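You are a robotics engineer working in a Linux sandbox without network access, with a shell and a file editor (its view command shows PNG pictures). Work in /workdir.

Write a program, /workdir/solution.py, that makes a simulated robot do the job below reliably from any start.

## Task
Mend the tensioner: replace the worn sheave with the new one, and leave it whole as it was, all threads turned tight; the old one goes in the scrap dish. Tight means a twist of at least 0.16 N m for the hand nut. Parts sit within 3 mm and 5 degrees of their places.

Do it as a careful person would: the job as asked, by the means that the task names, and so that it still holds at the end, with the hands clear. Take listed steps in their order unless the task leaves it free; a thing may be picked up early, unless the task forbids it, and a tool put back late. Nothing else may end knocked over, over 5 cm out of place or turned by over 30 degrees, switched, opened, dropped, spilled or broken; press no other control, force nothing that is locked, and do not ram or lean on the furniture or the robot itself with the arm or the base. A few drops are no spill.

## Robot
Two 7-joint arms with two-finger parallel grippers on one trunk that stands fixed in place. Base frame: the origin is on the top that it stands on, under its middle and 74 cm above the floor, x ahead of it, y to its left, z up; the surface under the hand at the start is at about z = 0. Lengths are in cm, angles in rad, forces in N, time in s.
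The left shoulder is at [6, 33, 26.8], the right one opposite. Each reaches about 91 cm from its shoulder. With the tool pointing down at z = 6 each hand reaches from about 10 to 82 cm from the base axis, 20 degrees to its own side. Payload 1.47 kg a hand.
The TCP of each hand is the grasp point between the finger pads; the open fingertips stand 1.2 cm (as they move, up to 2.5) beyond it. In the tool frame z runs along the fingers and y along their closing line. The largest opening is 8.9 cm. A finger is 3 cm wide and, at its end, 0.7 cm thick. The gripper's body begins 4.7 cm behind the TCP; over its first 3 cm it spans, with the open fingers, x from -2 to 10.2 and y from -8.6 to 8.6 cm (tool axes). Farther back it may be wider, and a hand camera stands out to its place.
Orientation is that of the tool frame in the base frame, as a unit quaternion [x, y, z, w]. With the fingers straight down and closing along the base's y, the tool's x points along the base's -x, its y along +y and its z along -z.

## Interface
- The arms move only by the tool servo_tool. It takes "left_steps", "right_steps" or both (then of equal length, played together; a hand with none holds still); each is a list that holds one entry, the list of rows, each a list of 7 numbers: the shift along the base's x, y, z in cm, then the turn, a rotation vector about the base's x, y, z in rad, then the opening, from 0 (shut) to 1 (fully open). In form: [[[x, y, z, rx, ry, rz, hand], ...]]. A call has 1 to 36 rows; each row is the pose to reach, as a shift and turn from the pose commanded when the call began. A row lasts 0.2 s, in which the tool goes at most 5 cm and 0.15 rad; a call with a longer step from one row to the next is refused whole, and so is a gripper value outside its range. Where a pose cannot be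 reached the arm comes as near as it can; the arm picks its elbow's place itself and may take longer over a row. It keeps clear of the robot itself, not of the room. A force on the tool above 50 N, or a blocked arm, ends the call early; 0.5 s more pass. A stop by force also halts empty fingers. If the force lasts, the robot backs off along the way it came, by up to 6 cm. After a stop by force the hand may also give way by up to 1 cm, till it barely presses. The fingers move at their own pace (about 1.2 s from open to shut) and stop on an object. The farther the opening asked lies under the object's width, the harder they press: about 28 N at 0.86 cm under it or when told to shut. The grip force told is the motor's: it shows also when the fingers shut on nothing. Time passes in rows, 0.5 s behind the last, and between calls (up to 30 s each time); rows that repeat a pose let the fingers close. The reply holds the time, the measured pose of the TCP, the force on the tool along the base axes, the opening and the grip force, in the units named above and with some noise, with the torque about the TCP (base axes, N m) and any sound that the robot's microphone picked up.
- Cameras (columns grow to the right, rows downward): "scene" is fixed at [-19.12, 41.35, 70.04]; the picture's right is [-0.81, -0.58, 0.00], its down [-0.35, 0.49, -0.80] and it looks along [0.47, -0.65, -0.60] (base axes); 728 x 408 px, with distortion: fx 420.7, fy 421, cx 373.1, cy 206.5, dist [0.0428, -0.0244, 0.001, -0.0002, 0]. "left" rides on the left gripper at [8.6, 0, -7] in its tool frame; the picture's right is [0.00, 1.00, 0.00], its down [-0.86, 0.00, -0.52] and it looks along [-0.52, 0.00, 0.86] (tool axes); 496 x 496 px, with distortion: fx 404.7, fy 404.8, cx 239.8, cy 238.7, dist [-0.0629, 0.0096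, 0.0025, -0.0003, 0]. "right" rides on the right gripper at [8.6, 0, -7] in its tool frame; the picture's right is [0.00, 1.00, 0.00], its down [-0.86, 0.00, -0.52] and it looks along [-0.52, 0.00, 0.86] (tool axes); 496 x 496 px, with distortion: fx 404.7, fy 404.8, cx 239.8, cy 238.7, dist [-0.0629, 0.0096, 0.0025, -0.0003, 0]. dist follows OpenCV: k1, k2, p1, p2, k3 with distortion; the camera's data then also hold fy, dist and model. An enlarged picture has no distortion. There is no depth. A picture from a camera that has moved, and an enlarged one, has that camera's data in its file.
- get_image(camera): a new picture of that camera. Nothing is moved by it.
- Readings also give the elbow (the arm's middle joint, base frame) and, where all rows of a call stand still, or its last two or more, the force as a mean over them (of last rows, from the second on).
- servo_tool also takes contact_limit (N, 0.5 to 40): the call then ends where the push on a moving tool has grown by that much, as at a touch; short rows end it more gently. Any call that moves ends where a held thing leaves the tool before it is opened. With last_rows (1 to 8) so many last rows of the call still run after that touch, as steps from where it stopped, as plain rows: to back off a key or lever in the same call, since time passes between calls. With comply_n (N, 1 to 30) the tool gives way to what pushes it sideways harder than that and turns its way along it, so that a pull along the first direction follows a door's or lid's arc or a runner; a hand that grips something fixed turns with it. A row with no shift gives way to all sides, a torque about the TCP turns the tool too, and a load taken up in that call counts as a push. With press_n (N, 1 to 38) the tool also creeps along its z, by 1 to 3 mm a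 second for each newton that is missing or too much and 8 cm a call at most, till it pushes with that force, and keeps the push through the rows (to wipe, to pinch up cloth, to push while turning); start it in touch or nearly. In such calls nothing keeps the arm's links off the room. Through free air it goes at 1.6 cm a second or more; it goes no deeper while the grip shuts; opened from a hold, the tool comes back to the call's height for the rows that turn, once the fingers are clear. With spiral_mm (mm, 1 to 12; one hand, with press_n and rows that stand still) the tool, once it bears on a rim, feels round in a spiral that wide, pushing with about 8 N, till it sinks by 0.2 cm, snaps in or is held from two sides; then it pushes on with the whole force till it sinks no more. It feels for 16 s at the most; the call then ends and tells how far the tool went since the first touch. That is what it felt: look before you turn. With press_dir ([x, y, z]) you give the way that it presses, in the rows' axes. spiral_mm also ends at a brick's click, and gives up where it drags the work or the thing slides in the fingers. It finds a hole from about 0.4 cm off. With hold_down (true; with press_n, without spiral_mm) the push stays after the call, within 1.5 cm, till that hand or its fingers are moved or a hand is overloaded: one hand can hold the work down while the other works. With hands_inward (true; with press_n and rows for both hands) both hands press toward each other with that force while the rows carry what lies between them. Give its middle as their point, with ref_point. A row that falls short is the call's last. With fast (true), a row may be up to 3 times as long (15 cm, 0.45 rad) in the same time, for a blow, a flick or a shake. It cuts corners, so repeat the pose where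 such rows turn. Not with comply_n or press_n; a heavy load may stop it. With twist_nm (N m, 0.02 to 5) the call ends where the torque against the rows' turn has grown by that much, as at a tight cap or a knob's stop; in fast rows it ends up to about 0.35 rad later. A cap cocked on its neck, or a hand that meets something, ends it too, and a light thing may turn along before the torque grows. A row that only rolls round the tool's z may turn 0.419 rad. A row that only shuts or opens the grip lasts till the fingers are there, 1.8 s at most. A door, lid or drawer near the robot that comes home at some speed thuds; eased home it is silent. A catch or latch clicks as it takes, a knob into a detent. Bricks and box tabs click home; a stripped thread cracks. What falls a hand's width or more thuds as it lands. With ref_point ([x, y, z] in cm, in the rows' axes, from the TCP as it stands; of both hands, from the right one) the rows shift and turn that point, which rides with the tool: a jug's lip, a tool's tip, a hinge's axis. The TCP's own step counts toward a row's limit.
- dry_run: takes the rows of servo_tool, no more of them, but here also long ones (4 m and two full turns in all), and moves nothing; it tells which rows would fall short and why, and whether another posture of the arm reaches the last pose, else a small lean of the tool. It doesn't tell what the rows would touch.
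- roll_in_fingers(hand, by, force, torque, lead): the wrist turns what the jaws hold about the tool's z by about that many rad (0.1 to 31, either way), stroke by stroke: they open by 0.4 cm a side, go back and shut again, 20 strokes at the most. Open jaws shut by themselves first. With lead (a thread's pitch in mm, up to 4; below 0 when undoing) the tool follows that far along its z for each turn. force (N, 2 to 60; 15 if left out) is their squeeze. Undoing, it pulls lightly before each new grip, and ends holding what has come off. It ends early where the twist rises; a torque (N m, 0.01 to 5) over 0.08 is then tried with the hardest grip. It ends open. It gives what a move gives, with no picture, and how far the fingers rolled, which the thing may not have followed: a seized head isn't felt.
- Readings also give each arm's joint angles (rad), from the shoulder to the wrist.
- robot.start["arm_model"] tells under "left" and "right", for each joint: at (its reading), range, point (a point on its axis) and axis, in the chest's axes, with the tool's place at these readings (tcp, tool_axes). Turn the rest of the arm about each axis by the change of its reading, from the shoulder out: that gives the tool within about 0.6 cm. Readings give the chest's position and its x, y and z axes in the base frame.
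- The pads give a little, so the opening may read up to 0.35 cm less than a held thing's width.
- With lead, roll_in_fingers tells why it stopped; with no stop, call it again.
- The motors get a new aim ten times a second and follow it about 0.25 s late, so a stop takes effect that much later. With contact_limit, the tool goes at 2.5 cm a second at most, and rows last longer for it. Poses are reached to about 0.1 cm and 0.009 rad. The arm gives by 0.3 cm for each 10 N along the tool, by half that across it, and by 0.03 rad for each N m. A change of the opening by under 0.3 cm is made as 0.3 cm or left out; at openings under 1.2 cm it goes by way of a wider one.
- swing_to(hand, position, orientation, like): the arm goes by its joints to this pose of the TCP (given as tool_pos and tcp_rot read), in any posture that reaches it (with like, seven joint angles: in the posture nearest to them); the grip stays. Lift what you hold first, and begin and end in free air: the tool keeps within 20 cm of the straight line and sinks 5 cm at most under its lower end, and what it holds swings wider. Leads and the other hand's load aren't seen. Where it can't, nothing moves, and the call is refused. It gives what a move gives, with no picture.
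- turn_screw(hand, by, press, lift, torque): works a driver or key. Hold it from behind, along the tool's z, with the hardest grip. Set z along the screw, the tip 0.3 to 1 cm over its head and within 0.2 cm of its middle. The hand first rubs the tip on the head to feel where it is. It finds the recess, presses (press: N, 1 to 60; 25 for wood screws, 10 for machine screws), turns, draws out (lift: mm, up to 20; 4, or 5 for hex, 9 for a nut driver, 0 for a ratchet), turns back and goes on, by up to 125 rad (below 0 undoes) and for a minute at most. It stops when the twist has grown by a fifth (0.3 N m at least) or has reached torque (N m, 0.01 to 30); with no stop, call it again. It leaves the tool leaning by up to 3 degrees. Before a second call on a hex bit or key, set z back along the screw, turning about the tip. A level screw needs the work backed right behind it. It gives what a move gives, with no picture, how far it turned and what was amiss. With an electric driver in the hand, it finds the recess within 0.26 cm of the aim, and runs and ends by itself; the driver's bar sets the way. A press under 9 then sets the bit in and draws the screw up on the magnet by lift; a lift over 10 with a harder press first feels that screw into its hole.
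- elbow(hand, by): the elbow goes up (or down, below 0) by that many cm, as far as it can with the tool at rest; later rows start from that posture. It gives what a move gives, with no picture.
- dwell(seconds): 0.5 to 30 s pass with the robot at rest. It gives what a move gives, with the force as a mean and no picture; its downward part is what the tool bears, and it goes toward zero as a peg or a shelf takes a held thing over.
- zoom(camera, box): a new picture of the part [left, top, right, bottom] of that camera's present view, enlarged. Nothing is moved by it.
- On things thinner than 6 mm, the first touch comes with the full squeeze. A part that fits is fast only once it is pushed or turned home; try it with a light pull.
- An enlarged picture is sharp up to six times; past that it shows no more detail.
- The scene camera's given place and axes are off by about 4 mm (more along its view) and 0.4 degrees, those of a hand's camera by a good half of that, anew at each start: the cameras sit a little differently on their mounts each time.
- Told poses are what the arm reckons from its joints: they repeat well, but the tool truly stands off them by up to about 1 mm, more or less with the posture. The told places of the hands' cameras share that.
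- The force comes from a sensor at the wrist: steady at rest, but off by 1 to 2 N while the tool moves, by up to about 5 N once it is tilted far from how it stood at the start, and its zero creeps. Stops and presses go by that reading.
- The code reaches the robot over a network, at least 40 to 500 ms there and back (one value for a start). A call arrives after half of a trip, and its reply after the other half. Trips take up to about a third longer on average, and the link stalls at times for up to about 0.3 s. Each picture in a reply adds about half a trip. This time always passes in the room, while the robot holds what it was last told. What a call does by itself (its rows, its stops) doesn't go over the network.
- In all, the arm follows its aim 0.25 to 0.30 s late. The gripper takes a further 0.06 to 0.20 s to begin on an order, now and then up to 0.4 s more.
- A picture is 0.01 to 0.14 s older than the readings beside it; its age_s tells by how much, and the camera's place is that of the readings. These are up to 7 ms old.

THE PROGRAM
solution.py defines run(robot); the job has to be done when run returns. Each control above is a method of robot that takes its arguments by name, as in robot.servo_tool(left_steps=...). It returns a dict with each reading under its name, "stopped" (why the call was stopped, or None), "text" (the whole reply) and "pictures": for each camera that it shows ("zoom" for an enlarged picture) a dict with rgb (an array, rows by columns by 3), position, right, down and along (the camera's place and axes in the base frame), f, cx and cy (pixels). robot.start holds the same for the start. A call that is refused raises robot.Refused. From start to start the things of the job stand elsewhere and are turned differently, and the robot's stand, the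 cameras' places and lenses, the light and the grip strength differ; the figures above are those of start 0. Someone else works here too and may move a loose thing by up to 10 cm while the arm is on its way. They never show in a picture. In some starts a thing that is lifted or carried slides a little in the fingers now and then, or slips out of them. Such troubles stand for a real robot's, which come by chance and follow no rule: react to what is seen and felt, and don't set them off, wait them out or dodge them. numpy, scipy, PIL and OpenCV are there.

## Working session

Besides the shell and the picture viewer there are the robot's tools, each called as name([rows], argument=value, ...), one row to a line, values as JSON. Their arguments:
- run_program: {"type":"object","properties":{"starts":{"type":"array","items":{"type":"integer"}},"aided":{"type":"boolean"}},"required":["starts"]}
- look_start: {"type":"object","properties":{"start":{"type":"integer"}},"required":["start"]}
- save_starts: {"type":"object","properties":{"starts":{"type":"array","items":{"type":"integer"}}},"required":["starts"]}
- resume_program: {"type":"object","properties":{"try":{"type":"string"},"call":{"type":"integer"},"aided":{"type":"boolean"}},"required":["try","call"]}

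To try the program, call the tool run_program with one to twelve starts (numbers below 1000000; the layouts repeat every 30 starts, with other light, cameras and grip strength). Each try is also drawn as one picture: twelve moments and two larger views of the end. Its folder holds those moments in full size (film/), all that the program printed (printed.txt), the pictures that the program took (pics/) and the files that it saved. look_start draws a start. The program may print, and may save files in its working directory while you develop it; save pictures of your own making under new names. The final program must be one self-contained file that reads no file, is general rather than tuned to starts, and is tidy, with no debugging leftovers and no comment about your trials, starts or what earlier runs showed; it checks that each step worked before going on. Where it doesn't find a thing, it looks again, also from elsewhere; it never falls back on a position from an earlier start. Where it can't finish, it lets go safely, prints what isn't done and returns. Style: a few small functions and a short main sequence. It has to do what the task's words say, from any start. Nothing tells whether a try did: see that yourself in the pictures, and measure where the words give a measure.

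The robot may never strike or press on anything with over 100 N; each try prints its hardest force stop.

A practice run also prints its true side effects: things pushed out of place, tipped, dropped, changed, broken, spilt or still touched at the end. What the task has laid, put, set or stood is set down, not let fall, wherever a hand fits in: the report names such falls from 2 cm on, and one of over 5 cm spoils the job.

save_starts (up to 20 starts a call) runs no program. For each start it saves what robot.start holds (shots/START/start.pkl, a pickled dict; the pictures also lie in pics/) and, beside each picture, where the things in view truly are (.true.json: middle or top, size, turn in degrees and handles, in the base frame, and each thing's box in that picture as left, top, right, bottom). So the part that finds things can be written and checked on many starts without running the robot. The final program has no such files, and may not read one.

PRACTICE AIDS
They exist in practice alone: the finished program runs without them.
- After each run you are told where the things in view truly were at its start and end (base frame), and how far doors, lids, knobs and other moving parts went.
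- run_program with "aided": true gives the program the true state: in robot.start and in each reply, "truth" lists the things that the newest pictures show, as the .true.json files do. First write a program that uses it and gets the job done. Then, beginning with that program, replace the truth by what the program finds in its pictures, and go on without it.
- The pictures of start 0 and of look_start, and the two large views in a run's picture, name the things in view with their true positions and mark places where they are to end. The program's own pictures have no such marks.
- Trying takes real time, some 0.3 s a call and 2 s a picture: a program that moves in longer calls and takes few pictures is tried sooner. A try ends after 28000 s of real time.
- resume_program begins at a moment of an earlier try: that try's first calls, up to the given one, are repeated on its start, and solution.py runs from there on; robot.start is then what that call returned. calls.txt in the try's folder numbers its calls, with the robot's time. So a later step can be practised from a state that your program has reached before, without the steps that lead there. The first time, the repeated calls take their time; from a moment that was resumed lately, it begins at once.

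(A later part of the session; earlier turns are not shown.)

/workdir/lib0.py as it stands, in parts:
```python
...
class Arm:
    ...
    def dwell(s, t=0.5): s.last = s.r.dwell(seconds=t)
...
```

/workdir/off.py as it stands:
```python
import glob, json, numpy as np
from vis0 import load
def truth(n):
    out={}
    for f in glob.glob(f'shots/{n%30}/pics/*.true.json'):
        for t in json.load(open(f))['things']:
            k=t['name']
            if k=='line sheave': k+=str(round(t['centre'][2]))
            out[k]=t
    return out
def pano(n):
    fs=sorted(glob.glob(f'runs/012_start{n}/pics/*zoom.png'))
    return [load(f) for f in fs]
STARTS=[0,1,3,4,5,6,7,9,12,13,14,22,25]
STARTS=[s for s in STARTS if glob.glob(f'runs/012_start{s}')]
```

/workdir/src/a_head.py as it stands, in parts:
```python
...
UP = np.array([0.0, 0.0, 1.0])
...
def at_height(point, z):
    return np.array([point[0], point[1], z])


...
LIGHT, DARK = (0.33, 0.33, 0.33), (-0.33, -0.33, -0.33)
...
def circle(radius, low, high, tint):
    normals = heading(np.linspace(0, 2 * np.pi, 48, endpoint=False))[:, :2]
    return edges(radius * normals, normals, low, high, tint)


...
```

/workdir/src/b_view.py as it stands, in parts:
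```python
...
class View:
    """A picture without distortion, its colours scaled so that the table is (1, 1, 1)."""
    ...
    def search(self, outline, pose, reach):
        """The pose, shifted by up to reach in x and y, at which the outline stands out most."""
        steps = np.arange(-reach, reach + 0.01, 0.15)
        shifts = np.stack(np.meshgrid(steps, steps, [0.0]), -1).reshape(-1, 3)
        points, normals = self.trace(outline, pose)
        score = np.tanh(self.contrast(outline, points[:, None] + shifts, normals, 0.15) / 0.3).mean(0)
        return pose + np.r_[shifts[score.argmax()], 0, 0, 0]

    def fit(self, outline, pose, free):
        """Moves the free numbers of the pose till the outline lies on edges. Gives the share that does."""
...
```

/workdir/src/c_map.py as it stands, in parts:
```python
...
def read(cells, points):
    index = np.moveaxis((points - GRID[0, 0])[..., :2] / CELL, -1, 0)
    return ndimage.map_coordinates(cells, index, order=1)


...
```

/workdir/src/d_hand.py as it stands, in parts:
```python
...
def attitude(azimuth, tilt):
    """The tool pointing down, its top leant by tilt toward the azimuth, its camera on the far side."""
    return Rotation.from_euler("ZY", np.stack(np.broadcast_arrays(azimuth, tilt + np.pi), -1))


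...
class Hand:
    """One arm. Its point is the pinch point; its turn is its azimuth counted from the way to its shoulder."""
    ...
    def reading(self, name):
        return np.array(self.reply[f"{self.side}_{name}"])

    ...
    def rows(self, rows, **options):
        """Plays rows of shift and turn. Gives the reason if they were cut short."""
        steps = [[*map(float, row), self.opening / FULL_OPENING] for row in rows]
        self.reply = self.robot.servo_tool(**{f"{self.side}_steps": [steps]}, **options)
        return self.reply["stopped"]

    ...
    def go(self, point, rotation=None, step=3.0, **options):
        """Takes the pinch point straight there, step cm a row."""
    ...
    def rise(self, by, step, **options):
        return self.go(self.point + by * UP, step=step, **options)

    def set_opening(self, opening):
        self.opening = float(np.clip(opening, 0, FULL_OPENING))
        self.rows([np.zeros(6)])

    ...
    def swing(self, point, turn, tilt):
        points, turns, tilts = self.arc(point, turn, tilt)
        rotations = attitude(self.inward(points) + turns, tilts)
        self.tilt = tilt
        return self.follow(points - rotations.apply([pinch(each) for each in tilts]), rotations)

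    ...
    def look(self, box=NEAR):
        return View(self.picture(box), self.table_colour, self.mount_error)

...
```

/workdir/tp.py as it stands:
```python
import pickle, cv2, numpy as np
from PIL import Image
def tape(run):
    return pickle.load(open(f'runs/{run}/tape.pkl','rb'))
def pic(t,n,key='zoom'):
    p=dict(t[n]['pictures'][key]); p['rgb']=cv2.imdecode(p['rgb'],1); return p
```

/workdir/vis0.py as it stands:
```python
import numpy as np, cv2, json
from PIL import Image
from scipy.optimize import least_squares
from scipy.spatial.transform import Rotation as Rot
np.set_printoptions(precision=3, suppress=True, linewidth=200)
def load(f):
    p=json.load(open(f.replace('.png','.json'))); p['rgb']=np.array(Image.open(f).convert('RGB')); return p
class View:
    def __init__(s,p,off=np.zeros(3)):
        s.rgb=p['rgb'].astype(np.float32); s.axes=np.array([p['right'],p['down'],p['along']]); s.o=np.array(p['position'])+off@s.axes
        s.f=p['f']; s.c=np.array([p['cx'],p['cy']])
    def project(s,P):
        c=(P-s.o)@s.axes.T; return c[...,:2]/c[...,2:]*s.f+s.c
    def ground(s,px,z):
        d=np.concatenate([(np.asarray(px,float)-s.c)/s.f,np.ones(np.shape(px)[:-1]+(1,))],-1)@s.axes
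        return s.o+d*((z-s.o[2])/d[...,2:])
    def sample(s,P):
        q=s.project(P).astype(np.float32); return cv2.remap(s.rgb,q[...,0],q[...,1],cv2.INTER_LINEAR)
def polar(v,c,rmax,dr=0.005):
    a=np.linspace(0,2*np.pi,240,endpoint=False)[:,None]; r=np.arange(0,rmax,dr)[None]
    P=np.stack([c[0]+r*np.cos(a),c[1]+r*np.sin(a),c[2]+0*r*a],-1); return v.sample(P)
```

View /workdir/tmp/n.png

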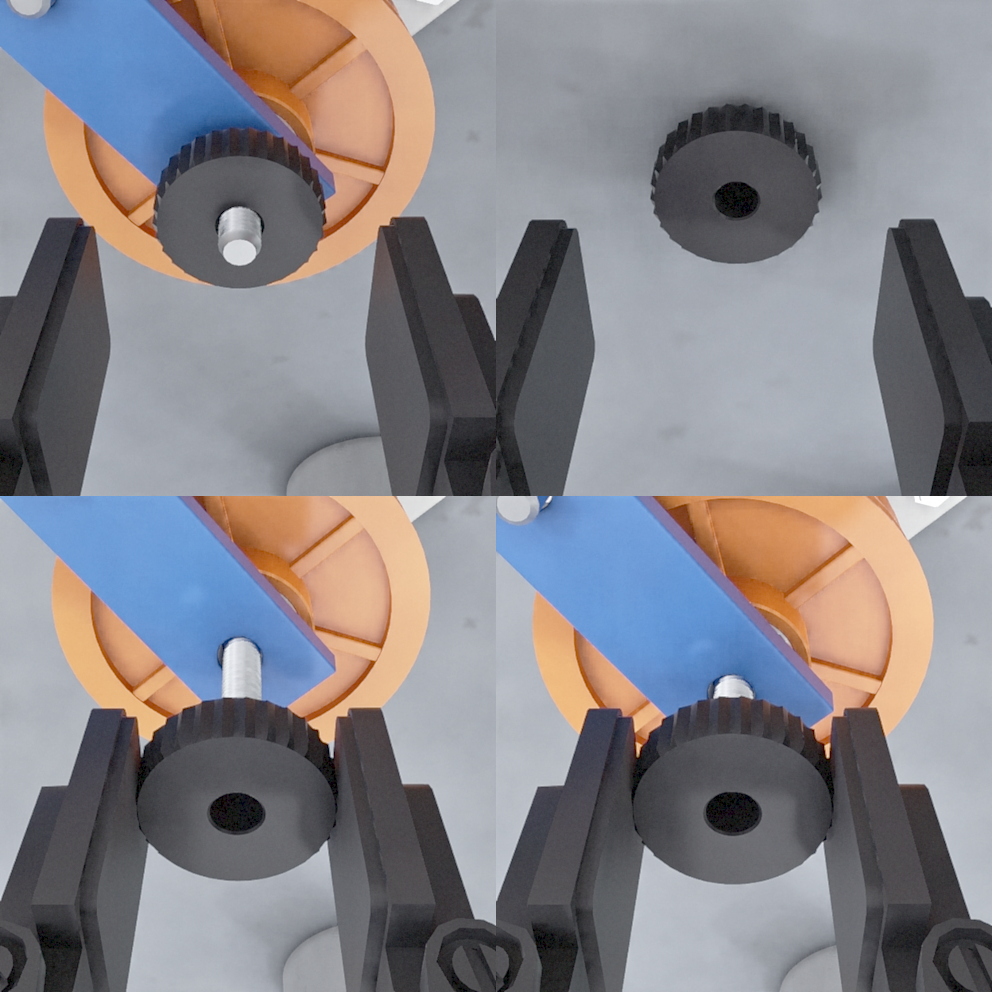

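```bash
cd /workdir && cat > n1.py <<'EOF'
import sys; sys.argv=['x']
exec(open('src/a_head.py').read()); exec(open('src/b_view.py').read())
from tp import *
np.set_printoptions(precision=3,suppress=True,linewidth=200)
t=tape('015_start17')
table=np.median([pic(t,n)['rgb'][:200:4,::4] for n in range(1,18) if t[n].get('_name')=='zoom'],(0,1,2)); print(table)
p=pic(t,44) if t[44]['_name']=='zoom' else None
def view(n):
    p=pic(t,n); R=Rotation.from_quat(t[n]['left_tcp_rot'])
    ax=np.array([p[k] for k in('right','down','along')])
    me=ax@R.apply([-0.11,0.2,0])
    return View(p,table,me),R
for n,z0 in ((63,13.0),(329,0.0),(336,16.15),(340,15.0)):
    v,R=view(n)
    v.log=np.log(cv2.GaussianBlur(v.rgb,(0,0),0.8)+0.03)
    tcp=np.array(t[n]['left_tool_pos']); print(n,'tcp',tcp)
    c={63:[27.94,-14.87],329:[13.54,-12.12],336:[27.83,-14.69],340:[27.91,-14.86]}[n]
    for name,o in (('hole',circle(0.46,1.4,1.4,DARK)),('hole.5',circle(0.5,1.4,1.4,DARK))):
        pose,m=v.fit(o,v.search(o,np.r_[c,z0,0,0,0],0.5),(0,1))
        print('  ',name,pose[:3],m, 'tool',R.inv().apply(pose[:3]-tcp))
    o=circle(1.62,1.4,1.4,DARK); a=np.arctan2(o[:,1],o[:,0]); 
    far=((v.eye[:2]-np.array(c))@o[:,2:4].T)<-2
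    for r in (1.58,1.62,1.66,1.7):
        o=circle(r,1.4,1.4,DARK)[far]
        pose,m=v.fit(o,np.r_[c,z0,0,0,0],(0,1)); print('   far',r,pose[:3],round(m,2),'tool',R.inv().apply(pose[:3]-tcp))
        o=circle(r,0,0,DARK)[~far&(((v.eye[:2]-np.array(c))@circle(1,0,0,DARK)[:,2:4].T)>3)]
        pose,m=v.fit(o,v.search(o,np.r_[c,z0,0,0,0],0.5),(0,1)); print('   near',r,pose[:3],round(m,2),'tool',R.inv().apply(pose[:3]-tcp))
EOF
python3 n1.py; python3 -c "
from off import *
print(truth(17).keys()); 
for k,v in truth(17).items():
    if 'nut' in k or 'cap' in k: print(k,v)"
```

```text
[117. 121. 131.]
dict_keys(['line sheave3', 'new sheave', 'line sheave8', 'line sheave11', 'guard link', 'hand nut', 'thread cap', 'worn sheave', 'scrap dish inside', 'leaflet', 'scrap dish'])
hand nut {'name': 'hand nut', 'centre': [28.0, -15.0, 13.7], 'size': [3.4, 3.4, 1.4], 'yaw': -90.0, 'tilt': 0, 'foot_top_z': [13.0, 14.4], 'box': [27, -22, 79, -7]}
thread cap {'name': 'thread cap', 'centre': [28.0, -15.0, 15.3], 'size': [1.6, 1.6, 1.6], 'yaw': -90.0, 'tilt': 0, 'foot_top_z': [14.5, 16.1]}Traceback (most recent call last):
  File "/workdir/n1.py", line 14, in <module>
    v,R=view(n)
        ~~~~^^^
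  File "/workdir/n1.py", line 9, in view
    p=pic(t,n); R=Rotation.from_quat(t[n]['left_tcp_rot'])
                                     ~~~~^^^^^^^^^^^^^^^^
KeyError: 'left_tcp_rot'
```

```bash
cd /workdir && sed -i "s/t\[n\]\['left_tcp_rot'\]/t[n-1]['left_tcp_rot']/; s/t\[n\]\['left_tool_pos'\]/t[n-1]['left_tool_pos']/" n1.py && python3 n1.py
```

```text
[117. 121. 131.]
63 tcp [ 28.07 -14.96  18.33]
   hole [ 27.602 -15.255  13.   ] 0.3125 tool [-0.168  0.516  5.331]
   hole.5 [ 26.945 -15.257  13.   ] 0.22916666666666666 tool [-0.656  0.957  5.331]
   far 1.58 [ 27.959 -14.908  13.   ] 0.95 tool [-0.135  0.019  5.33 ]
   near 1.58 [ 27.888 -14.83   13.   ] 0.67 tool [-0.24   0.009  5.329]
   far 1.62 [ 27.996 -14.937  13.   ] 1.0 tool [-0.088  0.017  5.33 ]
   near 1.62 [ 27.836 -14.796  13.   ] 0.83 tool [-0.302  0.018  5.329]
   far 1.66 [ 28.032 -14.971  13.   ] 1.0 tool [-0.038  0.017  5.33 ]
   near 1.66 [ 27.81  -14.748  13.   ] 0.78 tool [-0.353 -0.     5.329]
   far 1.7 [ 28.069 -15.002  13.   ] 0.9 tool [0.009 0.016 5.33 ]
   near 1.7 [ 27.783 -14.706  13.   ] 0.78 tool [-0.401 -0.013  5.329]
329 tcp [ 13.47 -11.96   5.68]
   hole [ 13.558 -12.219   0.   ] 0.9791666666666666 tool [0.289 0.014 5.679]
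   hole.5 [ 13.565 -12.164   0.   ] 0.4166666666666667 tool [ 0.241 -0.013  5.679]
   far 1.58 [ 13.548 -12.161   0.   ] 1.0 tool [0.231 0.002 5.679]
   near 1.58 [ 13.539 -12.044   0.   ] 0.83 tool [ 0.119 -0.031  5.68 ]
   far 1.62 [ 13.561 -12.207   0.   ] 1.0 tool [0.279 0.007 5.679]
   near 1.62 [ 13.52  -11.997   0.   ] 0.94 tool [ 0.068 -0.03   5.68 ]
   far 1.66 [ 13.584 -12.251   0.   ] 1.0 tool [0.328 0.001 5.679]
   near 1.66 [ 13.487 -11.954   0.   ] 0.83 tool [ 0.016 -0.016  5.68 ]
   far 1.7 [ 13.593 -12.298   0.   ] 0.95 tool [0.375 0.009 5.679]
   near 1.7 [ 13.45  -11.927   0.   ] 1.0 tool [-0.022  0.01   5.68 ]
336 tcp [ 27.98 -14.81  18.97]
   hole [ 27.943 -14.817  16.15 ] 1.0 tool [-0.026  0.037  2.82 ]
   hole.5 [ 27.954 -14.775  16.15 ] 0.6666666666666666 tool [-0.046 -0.002  2.82 ]
   far 1.58 [ 27.889 -14.782  16.15 ] 0.9 tool [-0.09   0.047  2.82 ]
   near 1.58 [ 27.763 -14.677  16.15 ] 0.74 tool [-0.254  0.051  2.82 ]
   far 1.62 [ 27.926 -14.81   16.15 ] 0.95 tool [-0.043  0.043  2.82 ]
   near 1.62 [ 27.768 -14.627  16.15 ] 0.95 tool [-0.284  0.011  2.82 ]
   far 1.66 [ 27.961 -14.847  16.15 ] 1.0 tool [0.007 0.048 2.82 ]
   near 1.66 [ 27.727 -14.596  16.15 ] 0.95 tool [-0.335  0.015  2.82 ]
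   far 1.7 [ 28.001 -14.873  16.15 ] 1.0 tool [0.054 0.04  2.82 ]
   near 1.7 [ 27.687 -14.571  16.15 ] 0.95 tool [-0.381  0.022  2.82 ]
340 tcp [ 28.06 -14.99  17.82]
   hole [ 28.061 -15.025  15.   ] 1.0 tool [0.024 0.026 2.82 ]
   hole.5 [ 28.077 -14.988  15.   ] 0.7291666666666666 tool [ 0.011 -0.013  2.82 ]
   far 1.58 [ 27.954 -14.922  15.   ] 0.95 tool [-0.124  0.019  2.82 ]
   near 1.58 [ 27.898 -14.856  15.   ] 0.84 tool [-0.21   0.007  2.82 ]
   far 1.62 [ 27.992 -14.953  15.   ] 1.0 tool [-0.076  0.017  2.82 ]
   near 1.62 [ 27.884 -14.816  15.   ] 0.95 tool [-0.247 -0.014  2.82 ]
   far 1.66 [ 28.015 -14.999  15.   ] 0.95 tool [-0.028  0.036  2.82 ]
   near 1.66 [ 27.842 -14.783  15.   ] 0.84 tool [-0.3  -0.01  2.82]
   far 1.7 [ 28.064 -15.018  15.   ] 0.9 tool [0.022 0.018 2.82 ]
   near 1.7 [ 27.798 -14.764  15.   ] 0.84 tool [-0.345  0.004  2.82 ]
```

```bash
cd /workdir && ls -l --time-style=full-iso runs/015_start17/pics/*.png | awk '{print $7,$9}' | sed 's/runs.*pics.//' | sort | awk 'NR%4==1' ; grep -n "2.52\|FINGER\|tip" e*.py | head -20; cat lib0.py | head -60
```

```text
00:00:00.000000000 107_zoom.png
00:00:00.000000000 175_zoom.png
00:00:00.000000000 235_zoom.png
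00:00:00.000000000 260_zoom.png
00:00:00.000000000 284_zoom.png
00:00:00.000000000 308_zoom.png
00:00:00.000000000 331_zoom.png
00:00:00.000000000 355_zoom.png
00:00:00.000000000 375_zoom.png
00:00:00.000000000 399_zoom.png
e2.py:10:    a.z(14.9+tip(1.6), step=1, hold=2); a.show('at cap')
e3.py:12:    a.z(14.9+tip(1.6), step=1, hold=2); a.show('at cap')
e3.py:18:    a.z(13.25+tip(3.4), step=1, hold=2); J('at nut')
e5.py:13:    a.z(12.0+tip(2.8), step=1, hold=2); J('at link'); a.move(w=1.8); J('grip link'); robot.get_image(camera='left')
e6.py:10:        return a.move(np.array(p) - R.apply([-1.35,0,tip(w)+0.1]), R, **k)
e6.py:11:    def corner(w): return a.pos + R.apply([-1.5,0,tip(w)])
e7.py:9:        return a.move(np.array(p) - R.apply([-1.35,0,tip(w)+0.1]), R, **k)
e7.py:10:    def corner(w): return a.pos + R.apply([-1.5,0,tip(w)])
import numpy as np, pickle
from scipy.spatial.transform import Rotation as Rot
np.set_printoptions(precision=3, suppress=True, linewidth=200)
def down(yaw):
    return Rot.from_euler('z', yaw) * Rot.from_quat([0, 1, 0, 0])
def tip(w): return float(np.interp(w, [0,1,2,2.6,3.2,3.8,4.5,5.5,7,8.9],[2.44,2.52,2.55,2.54,2.5,2.45,2.39,2.23,1.87,1.27]))
class Arm:
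    def __init__(s, robot, side):
        s.r, s.side = robot, side
        s.last = robot.start
        s.grip = s.width / 8.9
        s.cp, s.cr = s.pos, s.rot
    def get(s, k): return s.last[s.side + '_' + k]
    pos = property(lambda s: np.array(s.get('tool_pos')))
    rot = property(lambda s: Rot.from_quat(s.get('tcp_rot')))
    width = property(lambda s: s.get('gripper_width'))
    force = property(lambda s: np.array(s.get('contact_force')))
    def rows(s, rows, **k):
        s.last = s.r.servo_tool(**{s.side + '_steps': [[[float(x) for x in r] for r in rows]]}, **k)
        return s.last
    def move(s, pos=None, rot=None, w=None, step=4.0, hold=0, **k):
        if w is not None: s.grip = w / 8.9
        d = np.zeros(3) if pos is None else np.array(pos) - s.cp
        rv = np.zeros(3) if rot is None else (rot * s.cr.inv()).as_rotvec()
        n = max(1, int(np.ceil(max(np.linalg.norm(d) / step, np.linalg.norm(rv) / 0.14))))
        n = min(n, 36-hold)
        s.rows([[*(d * min(i,n) / n), *(rv * min(i,n) / n), s.grip] for i in range(1, n + 1+hold)], **k)
        f = 1.0
        if s.last['stopped'] and d @ d > 0: f = np.clip((s.pos - s.cp) @ d / (d @ d), 0, 1)
        s.cp = s.cp + f * d; s.cr = Rot.from_rotvec(rv * f) * s.cr
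        return s.last
    def z(s, z, **k): return s.move([s.cp[0], s.cp[1], z], **k)
    def dwell(s, t=0.5): s.last = s.r.dwell(seconds=t)
    def sync(s): s.cp, s.cr = s.pos, s.rot
    def show(s, tag=''):
        print(tag, 't', s.last['clock'], 'pos', s.pos, 'err', s.pos-s.cp, 'rv', np.round((s.rot*s.cr.inv()).as_rotvec(),4), 'F', s.force, 'T', s.get('wrist_torque'), 'w', s.width, 'g', s.get('grip_force'), 'stop', (s.last['stopped'] or '')[:60])
    def tail(s): print('   >>', ' | '.join(l for l in s.last['text'].split('\n') if not l.startswith(('left_','right_','chest','clock'))))
def lean(az, th):
    """tool whose top leans towards azimuth az, camera on the far (upper) side"""
    return Rot.from_euler('z', az) * Rot.from_euler('y', th) * down(0)
def exact(a, tol=0.025, n=4):
    want = a.cp.copy()
    for i in range(n):
        e = a.pos - want
        if np.abs(e).max() < tol: break
        a.move(a.cp - e, hold=1)
    return want
def T(res, *names):
    return [(t['name'], t.get('centre'), t['yaw'], t.get('tilt')) for t in (res.get('truth') or []) if any(n in t['name'] for n in names)]
```

```bash
cd /workdir && cat > x1.py <<'EOF'
def run(robot):
    import time
    np.set_printoptions(precision=2, suppress=True, linewidth=200)
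    h = Hand(robot, 'left'); h.tilt = 0.0; h.opening = 2.2
    h.reply = robot.dwell(seconds=0.5)
    rot = attitude(h.azimuth, 0.0); g = 0.30
    t0 = time.time()
    print('start', h.point, h.width)
    for dx, dy in ((0,0),(0,.08),(0,.16),(0,-.08),(0,-.16),(.08,0),(.16,0),(-.08,0),(-.16,0),(0,.3),(0,-.3)):
        c = np.array([28.03+dx, -14.95+dy, 0])
        h.go(at_height(c, 16.3+g), rot, 0.3)
        h.go(at_height(c, 15.6+g), rot, 0.2)
        p0 = h.point
        s = h.go(at_height(c, 13.5+g), rot, 0.08, contact_limit=3)
        print(dx, dy, 'from', p0[:2], 'to', h.point - g*UP, h.force, bool(s), round(time.time()-t0), h.reply['clock'])
        h.go(at_height(h.point, 15.6+g), rot, 0.3)
EOF
cat src/a_head.py src/b_view.py src/c_map.py src/d_hand.py x1.py > solution.py
```

```text
(no output)
```

resume_program(try="runs/015_start17", call=336)

```text
start 17: the program ran to its end; ended at 960 s after 45 calls; force stops 0; side effects: sheave nut is still touched; picture: runs/016_start17/film.png
truly, at the start (base frame, cm): line sheave middle [28.0, -15.0, 3.1], turned -90.0 degrees; new sheave middle [35.3, 22.3, 0.9], turned -141.0 degrees; line sheave middle [28.0, -15.0, 8.5], turned -90.0 degrees; line sheave middle [28.0, -15.0, 11.2], turned -90.0 degrees; guard link middle [30.8, -15.0, 12.4], turned -90.0 degrees; hand nut middle [28.0, -15.0, 13.7], turned -90.0 degrees; thread cap middle [28.0, -15.0, 15.3], turned -90.0 degrees; worn sheave middle [28.0, -15.0, 5.8], turned -90.0 degrees; scrap dish inside top [29.0, -50.0, 0.4], turned -90.0 degrees; leaflet middle [52.4, -10.9, 13.3], turned -94.0 degrees; scrap dish middle [29.0, -50.0, 1.5], turned -90.0 degrees
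truly, at the end (base frame, cm): line sheave middle [28.0, -15.0, 3.1], turned -90.0 degrees; new sheave middle [28.0, -15.0, 5.8], turned 117.0 degrees; line sheave middle [28.0, -15.0, 8.5], turned -89.0 degrees; line sheave middle [28.0, -15.0, 11.2], turned -90.0 degrees; guard link middle [30.8, -15.0, 12.3], turned -90.0 degrees; hand nut middle [28.1, -15.4, 16.2], turned -100.0 degrees; thread cap middle [28.5, 1.4, 0.8], turned -79.0 degrees; worn sheave middle [28.3, -50.6, 1.3], turned 156.0 degrees; scrap dish inside top [29.0, -50.0, 0.4], turned -90.0 degrees; leaflet middle [55.2, -19.4, 13.3], turned -107.0 degrees; scrap dish middle [29.0, -50.0, 1.5], turned -90.0 degrees
start [ 27.97 -14.8   16.48] 3.35
0 0 from [ 27.99 -14.97] to [ 27.99 -14.93  13.75] [-0.3 -0.6  0.4] True 20 884.1
0 0.08 from [ 28.  -14.9] to [ 27.99 -14.92  13.79] [ 0.1 -0.4  0.4] True 47 894.0
0 0.16 from [ 28.03 -14.75] to [ 27.99 -14.87  14.68] [-0.2 -1.4  0.3] True 67 901.9
0 -0.08 from [ 28.07 -14.98] to [ 27.99 -15.    15.08] [0.1 0.  0.3] True 84 908.4
0 -0.16 from [ 28.05 -15.09] to [ 28.01 -15.06  15.16] [0.  0.  0.2] True 99 914.3
0.08 0 from [ 28.08 -14.95] to [ 28.05 -14.96  14.48] [-0.1  0.1 -0.1] True 120 921.5
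0.16 0 from [ 28.17 -14.92] to [ 28.09 -14.94  15.09] [-0.3 -0.2  0.4] True 139 927.8
-0.08 0 from [ 27.91 -14.92] to [ 28.01 -14.91  13.79] [-0.1  1.5  0.7] True 163 936.7
-0.16 0 from [ 27.95 -14.97] to [ 27.95 -14.9   13.85] [ 1.5 -0.3 -0.3] True 195 946.5
0 0.3 from [ 28.   -14.62] to [ 27.99 -14.67  15.27] [ 0.1 -0.1  0.7] True 214 953.0
0 -0.3 from [ 28.06 -15.29] to [ 28.09 -15.32  15.24] [-0.1 -0.3  0.6] True 230 959.0
```

```bash
cd /workdir && cat > x1.py <<'EOF'
def odd(r): return ' | '.join(l for l in r['text'].split('\n') if not l.startswith(('left_', 'right_', 'chest', 'clock')) and 'allow a turn' not in l)[:230]
def run(robot):
    import time
    np.set_printoptions(precision=2, suppress=True, linewidth=200)
    h = Hand(robot, 'left'); h.tilt = 0.0; h.opening = 2.2
    h.reply = robot.dwell(seconds=0.5)
    rot = attitude(h.azimuth, 0.0); g = 0.30
    t0 = time.time()
    def show(tag): print('  ', tag, h.point - g*UP, h.force, h.width, round(time.time()-t0), h.reply['clock'], odd(h.reply))
    for mode in ('comply', 'spiral', 'press'):
      for dx, dy in ((0,-.17),(.25,0.1)):
        c = np.array([27.98+dx, -14.91+dy, 0])
        h.go(at_height(c, 16.3+g), rot, 0.3)
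        h.go(at_height(c, 15.6+g), rot, 0.2)
        print(mode, dx, dy, h.point)
        try:
            if mode == 'comply':
                h.go(at_height(c, 13.6+g), rot, 0.08, comply_n=1.5, contact_limit=8); show('a')
            if mode == 'spiral':
                h.rows([np.zeros(6)]*3, press_n=6, spiral_mm=3, press_dir=[0,0,-1]); show('a')
            if mode == 'press':
                h.rows([[0,0,0,0,0,0.1*s] for s in (1,-1,1,-1,0)*3], press_n=5, comply_n=1.5, press_dir=[0,0,-1]); show('a')
        except robot.Refused as e: print('refused', e)
        h.go(at_height(h.point, 15.6+g), rot, 0.3)
EOF
cat src/a_head.py src/b_view.py src/c_map.py src/d_hand.py x1.py > solution.py
```

```text
(no output)
```

resume_program(try="runs/015_start17", call=336)

```text
start 17: the program ran to its end; ended at 935 s after 25 calls; force stops 0; side effects: sheave nut is still touched; picture: runs/017_start17/film.png
truly, at the start (base frame, cm): line sheave middle [28.0, -15.0, 3.1], turned -90.0 degrees; new sheave middle [35.3, 22.3, 0.9], turned -141.0 degrees; line sheave middle [28.0, -15.0, 8.5], turned -90.0 degrees; line sheave middle [28.0, -15.0, 11.2], turned -90.0 degrees; guard link middle [30.8, -15.0, 12.4], turned -90.0 degrees; hand nut middle [28.0, -15.0, 13.7], turned -90.0 degrees; thread cap middle [28.0, -15.0, 15.3], turned -90.0 degrees; worn sheave middle [28.0, -15.0, 5.8], turned -90.0 degrees; scrap dish inside top [29.0, -50.0, 0.4], turned -90.0 degrees; leaflet middle [52.4, -10.9, 13.3], turned -94.0 degrees; scrap dish middle [29.0, -50.0, 1.5], turned -90.0 degrees
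truly, at the end (base frame, cm): line sheave middle [28.0, -15.0, 3.1], turned -90.0 degrees; new sheave middle [28.0, -15.0, 5.8], turned 117.0 degrees; line sheave middle [28.0, -15.0, 8.5], turned -89.0 degrees; line sheave middle [28.0, -15.0, 11.2], turned -90.0 degrees; guard link middle [30.8, -15.0, 12.3], turned -90.0 degrees; hand nut middle [28.3, -14.8, 16.0], turned -101.0 degrees; thread cap middle [28.5, 1.4, 0.8], turned -79.0 degrees; worn sheave middle [28.3, -50.6, 1.3], turned 156.0 degrees; scrap dish inside top [29.0, -50.0, 0.4], turned -90.0 degrees; leaflet middle [55.2, -19.4, 13.3], turned -107.0 degrees; scrap dish middle [29.0, -50.0, 1.5], turned -90.0 degrees
comply 0 -0.17 [ 27.99 -15.08  15.92]
   a [ 27.99 -14.99  15.  ] [ 0.3 -0.1 -0.1] 3.35 15 880.9 stopped in row 11 (left hand): the force on the tool changed by as much as was asked; the commanded pose now lies on the row's line, as far along as the tool got
comply 0.25 0.1 [ 28.19 -14.8   15.95]
   a [ 28.21 -14.83  15.18] [ 0.3 -0.2  0.9] 3.35 31 887.4 stopped in row 13 (left hand): the force on the tool changed by as much as was asked; the commanded pose now lies on the row's line, as far along as the tool got
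spiral 0 -0.17 [ 27.98 -15.12  15.88]
   a [ 27.99 -14.93  13.76] [1.2 0.4 0.5] 3.35 53 895.0 the left tool went since the first touch: [0.02, 0.12, -1.35] | stopped in row 3 (left hand): it sank and bears again, or is held from two sides; the commanded pose is now the measured one
spiral 0.25 0.1 [ 28.21 -14.76  15.91]
   a [ 28.04 -14.92  13.72] [-0.9 -0.5  1.1] 3.35 110 917.8 the left tool went since the first touch: [0.02, 0.04, -0.01] | stopped in row 3 (left hand): it sank and bears again, or is held from two sides; the commanded pose is now the measured one
press 0 -0.17 [ 28.02 -15.07  15.93]
   a [ 28.   -14.93  13.75] [1.2 0.9 3.7] 3.35 129 925.9 
press 0.25 0.1 [ 28.25 -14.79  15.88]
   a [ 28.28 -14.84  15.18] [ 1.5 -1.6  4.6] 3.35 150 934.1
```

View /workdir/runs/015_start17/film.png

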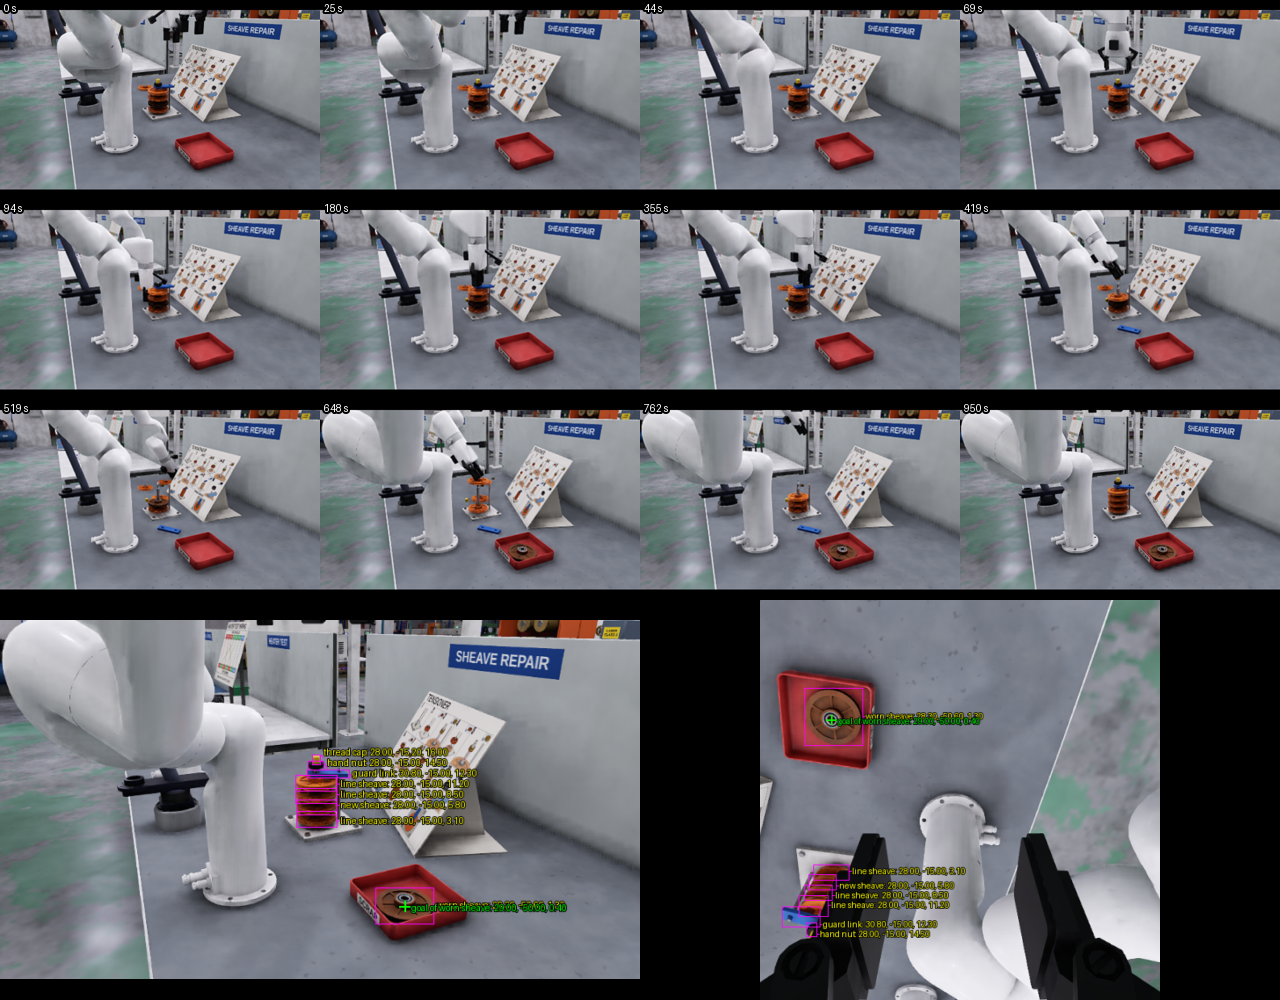

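```bash
cd /workdir && sed -n 75,112p runs/015_start17/log.txt | cut -c1-330; ls runs/015_start17/film; cat runs/015_start17/printed.txt; grep -h leaflet -o runs/0*/printed.txt | wc -l
```

```text
[161 538s] colour [1.08 0.65 0.43]
[163 541s] grasp [-0.05  0.02  0.04] [ 0.6 -0.4  0. ] None
[164 543s] shut 3.41 [-0.05  0.    0.06] [ 0.7 -0.8  0.3]
[166 551s] lifted [ 27.98 -14.87  17.02] [ 0.4 -0.8 -0.7] 3.41 None
[166 551s] dish ease 0.0 -1.17
[166 551s] spot sheave [45. 39.  0.] 0.81 1.44
[166 551s] travel left [45.  39.  30.5] 0.81 [-3.5 -2.2 -0.8  3.2  7.2] [ 0.58 -0.05  0.57  2.39 -0.77  0.31  1.11]
[171 566s] laid [0.01 0.03 0.08] [-0.4 -0.2  0.4] 3.41 stopped in row 13 (left hand): the force on the tool changed by as muc
[173 568s] travel left [34.42 38.76 42.5 ] 0.0 [13.54 12.66  8.99  5.28  1.53] [-0.26 -0.02  0.24  2.67 -1.38  0.49  2.2 ]
[175 575s] travel right [45.01 39.03 30.5 ] -0.2 [-3.5  -2.2  -1.   -0.65 -2.15] [-0.36 -0.72 -0.54  1.86 -0.37  1.9   0.49]
[177]   >> right hand out of reach, approached as far as the arm can: row 25 (row 25: the arm would meet the other arm; short by 2.4 cm and 0.035 rad)
[179 592s] measure sheave [44.86 38.82  0.    0.    0.    0.96] 0.55 off [-0.15 -0.21  0.  ]
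[179 592s] colour [1.15 0.68 0.42]
[181 596s] grasp [-0.07  0.02  0.04] [-0.4  0.8  0.2] None
[182 597s] shut 3.41 [-0.06  0.01  0.03] [-0.4  0.6  0.5]
[182 597s] travel right [ 28.5 -50.5  30.5] -2.2 [-3.5  -2.2  -0.8   0.56 -0.98] [ 1.11  1.15 -0.04  1.06 -0.27  0.35  0.45]
[183]   >> right hand out of reach, approached as far as the arm can: row 9 (row 9: the arm would meet the other arm; short by 1.6 cm and 0.0 rad)
[188 617s] laid [-0.05  0.08  0.3 ] [-0.4  0.7 -0.4] 3.35 stopped in row 10 (right hand): the force on the tool changed by as mu
[190 619s] travel right [ 10.93 -61.58  42.5 ] 0.0 [12.19  8.9   5.53  2.08 -1.43] [ 0.78  0.14 -1.16  2.49 -0.28  1.1   2.65]
[192 627s] travel left [35.5 22.5 18.5] 1.4 [ 3.6   5.08  6.21  8.34 10.08] [ 0.23 -0.56 -0.26  1.88 -0.14  1.8   0.18]
[195 632s] measure sheave [35.32 22.24  0.    0.    0.    0.  ] 0.92 off [-0.18 -0.26  0.  ]
[195 632s] colour [1.83 1.06 0.47]
[197 636s] grasp [ 0.01 -0.   -0.03] [ 0.  -0.9 -0.1] None
[198 638s] shut 3.41 [ 0.   -0.01 -0.03] [-0.2 -0.9 -0.1]
[198 638s] travel left [ 28.02 -14.9   18.5 ] 0.41 [3.31 3.31 3.56 5.19 5.93] [-0.97 -0.23  1.69  2.73 -0.68  0.64  2.36]
[202 644s] measure sheave [ 28.08 -14.95  16.21   0.     0.    -0.73] 0.83 off [ 0.02 -0.06  0.01]
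[202 644s] colour [2.   1.24 0.63]
[203 646s] lower 15.7 [-0.01 -0.   15.7 ] [ 0.3 -0.5 -0.3] None
[204 648s] lower 14.8 [ 0.01 -0.01 14.85] [ 0.4 -0.6 -0.6] None
[205 650s] lower 13.6 [-0.02 -0.01 13.6 ] [ 0.4 -0.6 -0.6] None
[206 650s] measure sheave [ 28.02 -14.9   13.6    0.     0.    -0.73] 0.83 off [0.02 0.01 0.  ]
[206 650s] colour [1.9  1.17 0.58]
[207 652s] lower 12.3 [ 0.05  0.04 12.3 ] [ 0.6 -0.7 -0.8] None
[208 655s] lower 11.4 [ 0.01 -0.02 11.38] [ 0.4 -0.6 -0.4] None
[209 659s] lower 5.4 [ 0.01 -0.08  5.39] [ 0.1 -0.5 -0.5] None
[210 662s] lower 4.5 [-0.04  0.    4.89] [ 0.4 -0.5  0.6] stopped in row 11 (left hand): the force on the tool changed by as muc
[211 662s] measure sheave [ 28.01 -14.9    4.89   0.     0.    -0.73] 0.65 off [ 0.04 -0.    0.  ]
[211 662s] colour [1.87 1.09 0.56]
00_0s.png
01_25s.png
02_44s.png
03_69s.png
04_94s.png
05_180s.png
06_355s.png
07_419s.png
08_519s.png
09_648s.png
10_762s.png
11_950s.png
3
```

```bash
cd /workdir && cat > x1.py <<'EOF'
def odd(r): return ' | '.join(l for l in r['text'].split('\n') if not l.startswith(('left_', 'right_', 'chest', 'clock')) and 'allow a turn' not in l)[:200]
def roll(h, by, lead=0.0):
    """tool z roll; positive = clockwise from above"""
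    n = int(abs(by)/0.4)+1
    d = np.arange(1, n+1)[:, None]/n
    return h.rows(d*np.array([0,0,-lead*by/(2*np.pi),0,0,-by]))
def run(robot):
    import time
    np.set_printoptions(precision=2, suppress=True, linewidth=200)
    h = Hand(robot, 'left'); h.tilt = 0.0; h.opening = 2.2
    h.reply = robot.dwell(seconds=0.5)
    rot = attitude(h.azimuth, 0.0); g = 0.30
    t0 = time.time()
    def show(tag): print(tag, h.point - g*UP, h.force, h.reading('wrist_torque'), h.width, 'j7', h.reading('joint angles')[6], round(time.time()-t0), h.reply['clock'], odd(h.reply))
    c = np.array([28.0, -14.95, 0])
    h.go(at_height(c, 15.6+g), rot, 0.2)
    h.rows([np.zeros(6)]*3, press_n=5, spiral_mm=3, press_dir=[0,0,-1]); show('spiral')
    j7 = lambda: h.reading('joint angles')[6]
    for k in range(6):
        roll(h, 2.5-j7(), 0.125); show('turned')
        h.set_opening(4.2)
        roll(h, -5.0)
        h.set_opening(3.0)
    show('shut')
    for k in range(3):
        h.reply = robot.roll_in_fingers(hand='left', by=4*np.pi, force=30, lead=1.25, torque=0.25); show('roll')
        if h.reply['stopped']: break
    h.look()
EOF
cat src/a_head.py src/b_view.py src/c_map.py src/d_hand.py x1.py > solution.py
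```

```text
(no output)
```

resume_program(try="runs/015_start17", call=336)

```text
start 17: the program crashed; ended at 1075 s after 31 calls; force stops 0; side effects: none; picture: runs/018_start17/film.png
truly, at the start (base frame, cm): line sheave middle [28.0, -15.0, 3.1], turned -90.0 degrees; new sheave middle [35.3, 22.3, 0.9], turned -141.0 degrees; line sheave middle [28.0, -15.0, 8.5], turned -90.0 degrees; line sheave middle [28.0, -15.0, 11.2], turned -90.0 degrees; guard link middle [30.8, -15.0, 12.4], turned -90.0 degrees; hand nut middle [28.0, -15.0, 13.7], turned -90.0 degrees; thread cap middle [28.0, -15.0, 15.3], turned -90.0 degrees; worn sheave middle [28.0, -15.0, 5.8], turned -90.0 degrees; scrap dish inside top [29.0, -50.0, 0.4], turned -90.0 degrees; leaflet middle [52.4, -10.9, 13.3], turned -94.0 degrees; scrap dish middle [29.0, -50.0, 1.5], turned -90.0 degrees
truly, at the end (base frame, cm): line sheave middle [28.0, -15.0, 3.1], turned -90.0 degrees; new sheave middle [28.0, -15.0, 5.8], turned 117.0 degrees; line sheave middle [28.0, -15.0, 8.5], turned -89.0 degrees; line sheave middle [28.0, -15.0, 11.2], turned -90.0 degrees; guard link middle [30.8, -15.0, 12.5], turned -91.0 degrees; hand nut middle [28.0, -15.0, 13.7], turned -171.0 degrees; thread cap middle [28.5, 1.4, 0.8], turned -79.0 degrees; worn sheave middle [28.3, -50.6, 1.3], turned 156.0 degrees; scrap dish inside top [29.0, -50.0, 0.4], turned -90.0 degrees; leaflet middle [55.2, -19.4, 13.3], turned -107.0 degrees; scrap dish middle [29.0, -50.0, 1.5], turned -90.0 degrees
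  4.9] [ 0.08  0.01 -0.01] 3.35 j7 0.695 54 896.2 the left tool went since the first touch: [0.03, 0.01, 0.0]
turned [ 28.07 -14.92  13.68] [ 0.3 -2.1  3.6] [0.15 0.06 0.02] 3.35 j7 -0.923 59 897.8 
turned [ 27.97 -14.97  13.58] [-2.3 -3.3  1.4] [-0.11  0.13 -0.04] 3.35 j7 3.058 78 905.8 left hand out of reach, approached as far as the arm can: row 1 (row 1: the arm would meet the robot's body; short by 0.0 cm and 0.175 rad)
turned [ 27.98 -14.99  13.61] [0.5 2.3 0.6] [ 0.06  0.03 -0.01] 3.35 j7 3.065 93 910.9 left hand out of reach, approached as far as the arm can: row 1 (row 1: the arm would meet the robot's body; short by 0.0 cm and 0.279 rad)
turned [ 27.96 -15.    13.61] [0.8 2.2 0.6] [ 0.13  0.02 -0.01] 3.35 j7 3.061 103 914.8 left hand out of reach, approached as far as the arm can: row 1 (row 1: the arm would meet the robot's body; short by 0.0 cm and 0.279 rad)
turned [ 27.99 -15.01  13.62] [1.  2.  0.8] [0.19 0.01 0.  ] 3.35 j7 3.063 114 918.7 left hand out of reach, approached as far as the arm can: row 1 (row 1: the arm would meet the robot's body; short by 0.0 cm and 0.279 rad)
turned [ 27.93 -15.    13.63] [0.4 2.2 0.7] [0.12 0.01 0.01] 3.35 j7 3.06 124 922.8 left hand out of reach, approached as far as the arm can: row 1 (row 1: the arm would meet the robot's body; short by 0.0 cm and 0.279 rad)
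shut [ 27.96 -14.98  13.62] [0.5 2.6 0.6] [ 0.07  0.02 -0.03] 3.35 j7 3.063 131 926.1 
roll [ 28.02 -14.99  13.33] [ 0.2 -0.1 -0.1] [ 0.04  0.02 -0.01] 5.04 j7 0.545 229 968.6 fingers rolled: 12.566 | strokes: 5
roll [ 28.01 -14.94  13.01] [-0.1 -0.3  0. ] [ 0.06 -0.01 -0.01] 5.04 j7 -2.395 371 1012.7 fingers rolled: 12.566 | strokes: 5
roll [ 28.09 -14.9   12.68] [ 0.2 -0.2  0.2] [ 0.05  0.03 -0.02] 4.91 j7 -1.272 692 1074.4 fingers rolled: 12.008 | strokes: 6 | stopped: the twist at the wrist rose to the torque asked for
Traceback (most recent call last):
  File "solution.py", line 430, in run
    h.look()
    ~~~~~~^^
  File "solution.py", line 398, in look
    return View(self.picture(box), self.table_colour, self.mount_error)
  File "solution.py", line 115, in __init__
    self.rgb = (picture["rgb"] / table).astype(np.float32)
                ~~~~~~~~~~~~~~~^~~~~~~
TypeError: unsupported operand type(s) for /: 'int' and 'NoneType'
```

```bash
cd /workdir && cat > x1.py <<'EOF'
def odd(r): return ' | '.join(l for l in r['text'].split('\n') if not l.startswith(('left_', 'right_', 'chest', 'clock')) and 'allow a turn' not in l)[:120]
def roll(h, by, lead=0.0, **k):
    """tool z roll; positive = anticlockwise from above"""
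    n = int(abs(by)/0.41)+1
    d = np.arange(1, n+1)[:, None]/n
    return h.rows(d*np.array([0,0,lead*by/(2*np.pi),0,0,by]), **k)
def run(robot):
    import time
    np.set_printoptions(precision=2, suppress=True, linewidth=200)
    f = open('log.txt','w')
    h = Hand(robot, 'left'); h.tilt = 0.0; h.opening = 2.2; h.table_colour = np.array([117,121,131.])
    h.reply = robot.dwell(seconds=0.5)
    rot = attitude(h.azimuth, 0.0); g = 0.30
    t0 = time.time()
    def show(tag): print(tag, h.point - g*UP, h.force, h.reading('wrist_torque'), h.width, 'j7', h.reading('joint angles')[6], round(time.time()-t0), h.reply['clock'], odd(h.reply), file=f, flush=True)
    c = np.array([28.0, -14.95, 0])
    h.go(at_height(c, 15.6+g), rot, 0.2)
    h.rows([np.zeros(6)]*3, press_n=5, spiral_mm=3, press_dir=[0,0,-1]); show('spiral')
    j7 = lambda: h.reading('joint angles')[6]
    for k in range(7):
        roll(h, -2.5-j7(), 0.125); show('turned')
        h.set_opening(4.0)
        roll(h, 5.0); show('back')
        h.set_opening(3.1); show('shut')
    for k in range(3):
        h.reply = robot.roll_in_fingers(hand='left', by=4*np.pi, force=30, lead=1.25, torque=0.25); show('roll')
        if h.reply['stopped']: break
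    h.opening = h.width
    h.look()
    h.rise(4, 1.0)
    h.opening = 3.2
    h.swing(at_height(c, 18.5), 0.4, 0)
    h.swing(np.array([28.56, 1.44, 18.5]), 0.4, 0)
    h.go(np.array([28.56, 1.44, 3.4]), step=2)
    h.mount_error = h.look().axes @ h.rotation.apply([0.2*0-0.11, 0.2, 0]) * 0
    g = 0.4
    h.go(np.array([28.56, 1.44, 0.4]), step=0.3)
    h.set_opening(0.4); show('cap')
    h.rise(18, 3)
    h.swing(at_height(c, 18.5), 0.4, 0); rot = attitude(h.azimuth, 0.0)
    h.go(at_height(c, 15.7+g), rot, 0.5); h.look()
    h.go(at_height(c, 14.3+g), rot, 0.08, contact_limit=3); show('touch'); h.look()
    for k in range(12):
        h.rise(-0.1, 0.2); show('push')
        if h.force[2] > 22: break
    h.look()
    h.rise(0.5,0.2); show('relax')
    h.set_opening(3.0); h.rise(3, 1); h.look(); h.set_opening(0.0); g = 1.6-0.08
    h.go(at_height(c, 14.3+g), rot, 0.1, contact_limit=3); show('top')
    for k in range(16):
        h.rise(-0.1, 0.2); show('push')
        if h.force[2] > 42: break
    h.rise(3,0.5); h.set_opening(3.0); h.look()
    g=0.4
    h.go(at_height(c, 14.55+g), rot, 0.3); h.set_opening(0.4); show('regrip')
    for k in range(10):
        h.rise(0.1, 0.2); show('pull')
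EOF
cat src/a_head.py src/b_view.py src/c_map.py src/d_hand.py x1.py > solution.py
```

```text
(no output)
```

resume_program(try="runs/015_start17", call=336)

```text
start 17: the program ran to its end; ended at 1054 s after 96 calls; force stops 0; side effects: sheave cap is still touched; picture: runs/019_start17/film.png
truly, at the start (base frame, cm): line sheave middle [28.0, -15.0, 3.1], turned -90.0 degrees; new sheave middle [35.3, 22.3, 0.9], turned -141.0 degrees; line sheave middle [28.0, -15.0, 8.5], turned -90.0 degrees; line sheave middle [28.0, -15.0, 11.2], turned -90.0 degrees; guard link middle [30.8, -15.0, 12.4], turned -90.0 degrees; hand nut middle [28.0, -15.0, 13.7], turned -90.0 degrees; thread cap middle [28.0, -15.0, 15.3], turned -90.0 degrees; worn sheave middle [28.0, -15.0, 5.8], turned -90.0 degrees; scrap dish inside top [29.0, -50.0, 0.4], turned -90.0 degrees; leaflet middle [52.4, -10.9, 13.3], turned -94.0 degrees; scrap dish middle [29.0, -50.0, 1.5], turned -90.0 degrees
truly, at the end (base frame, cm): line sheave middle [28.0, -15.0, 3.1], turned -90.0 degrees; new sheave middle [28.0, -15.0, 5.8], turned 117.0 degrees; line sheave middle [28.0, -15.0, 8.5], turned -89.0 degrees; line sheave middle [28.0, -15.0, 11.2], turned -90.0 degrees; guard link middle [30.8, -15.0, 12.5], turned -92.0 degrees; hand nut middle [28.0, -15.0, 13.7], turned -171.0 degrees; thread cap middle [28.0, -15.0, 15.3], turned -89.0 degrees; worn sheave middle [28.3, -50.6, 1.3], turned 156.0 degrees; scrap dish inside top [29.0, -50.0, 0.4], turned -90.0 degrees; leaflet middle [55.2, -19.4, 13.3], turned -107.0 degrees; scrap dish middle [29.0, -50.0, 1.5], turned -90.0 degrees
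```

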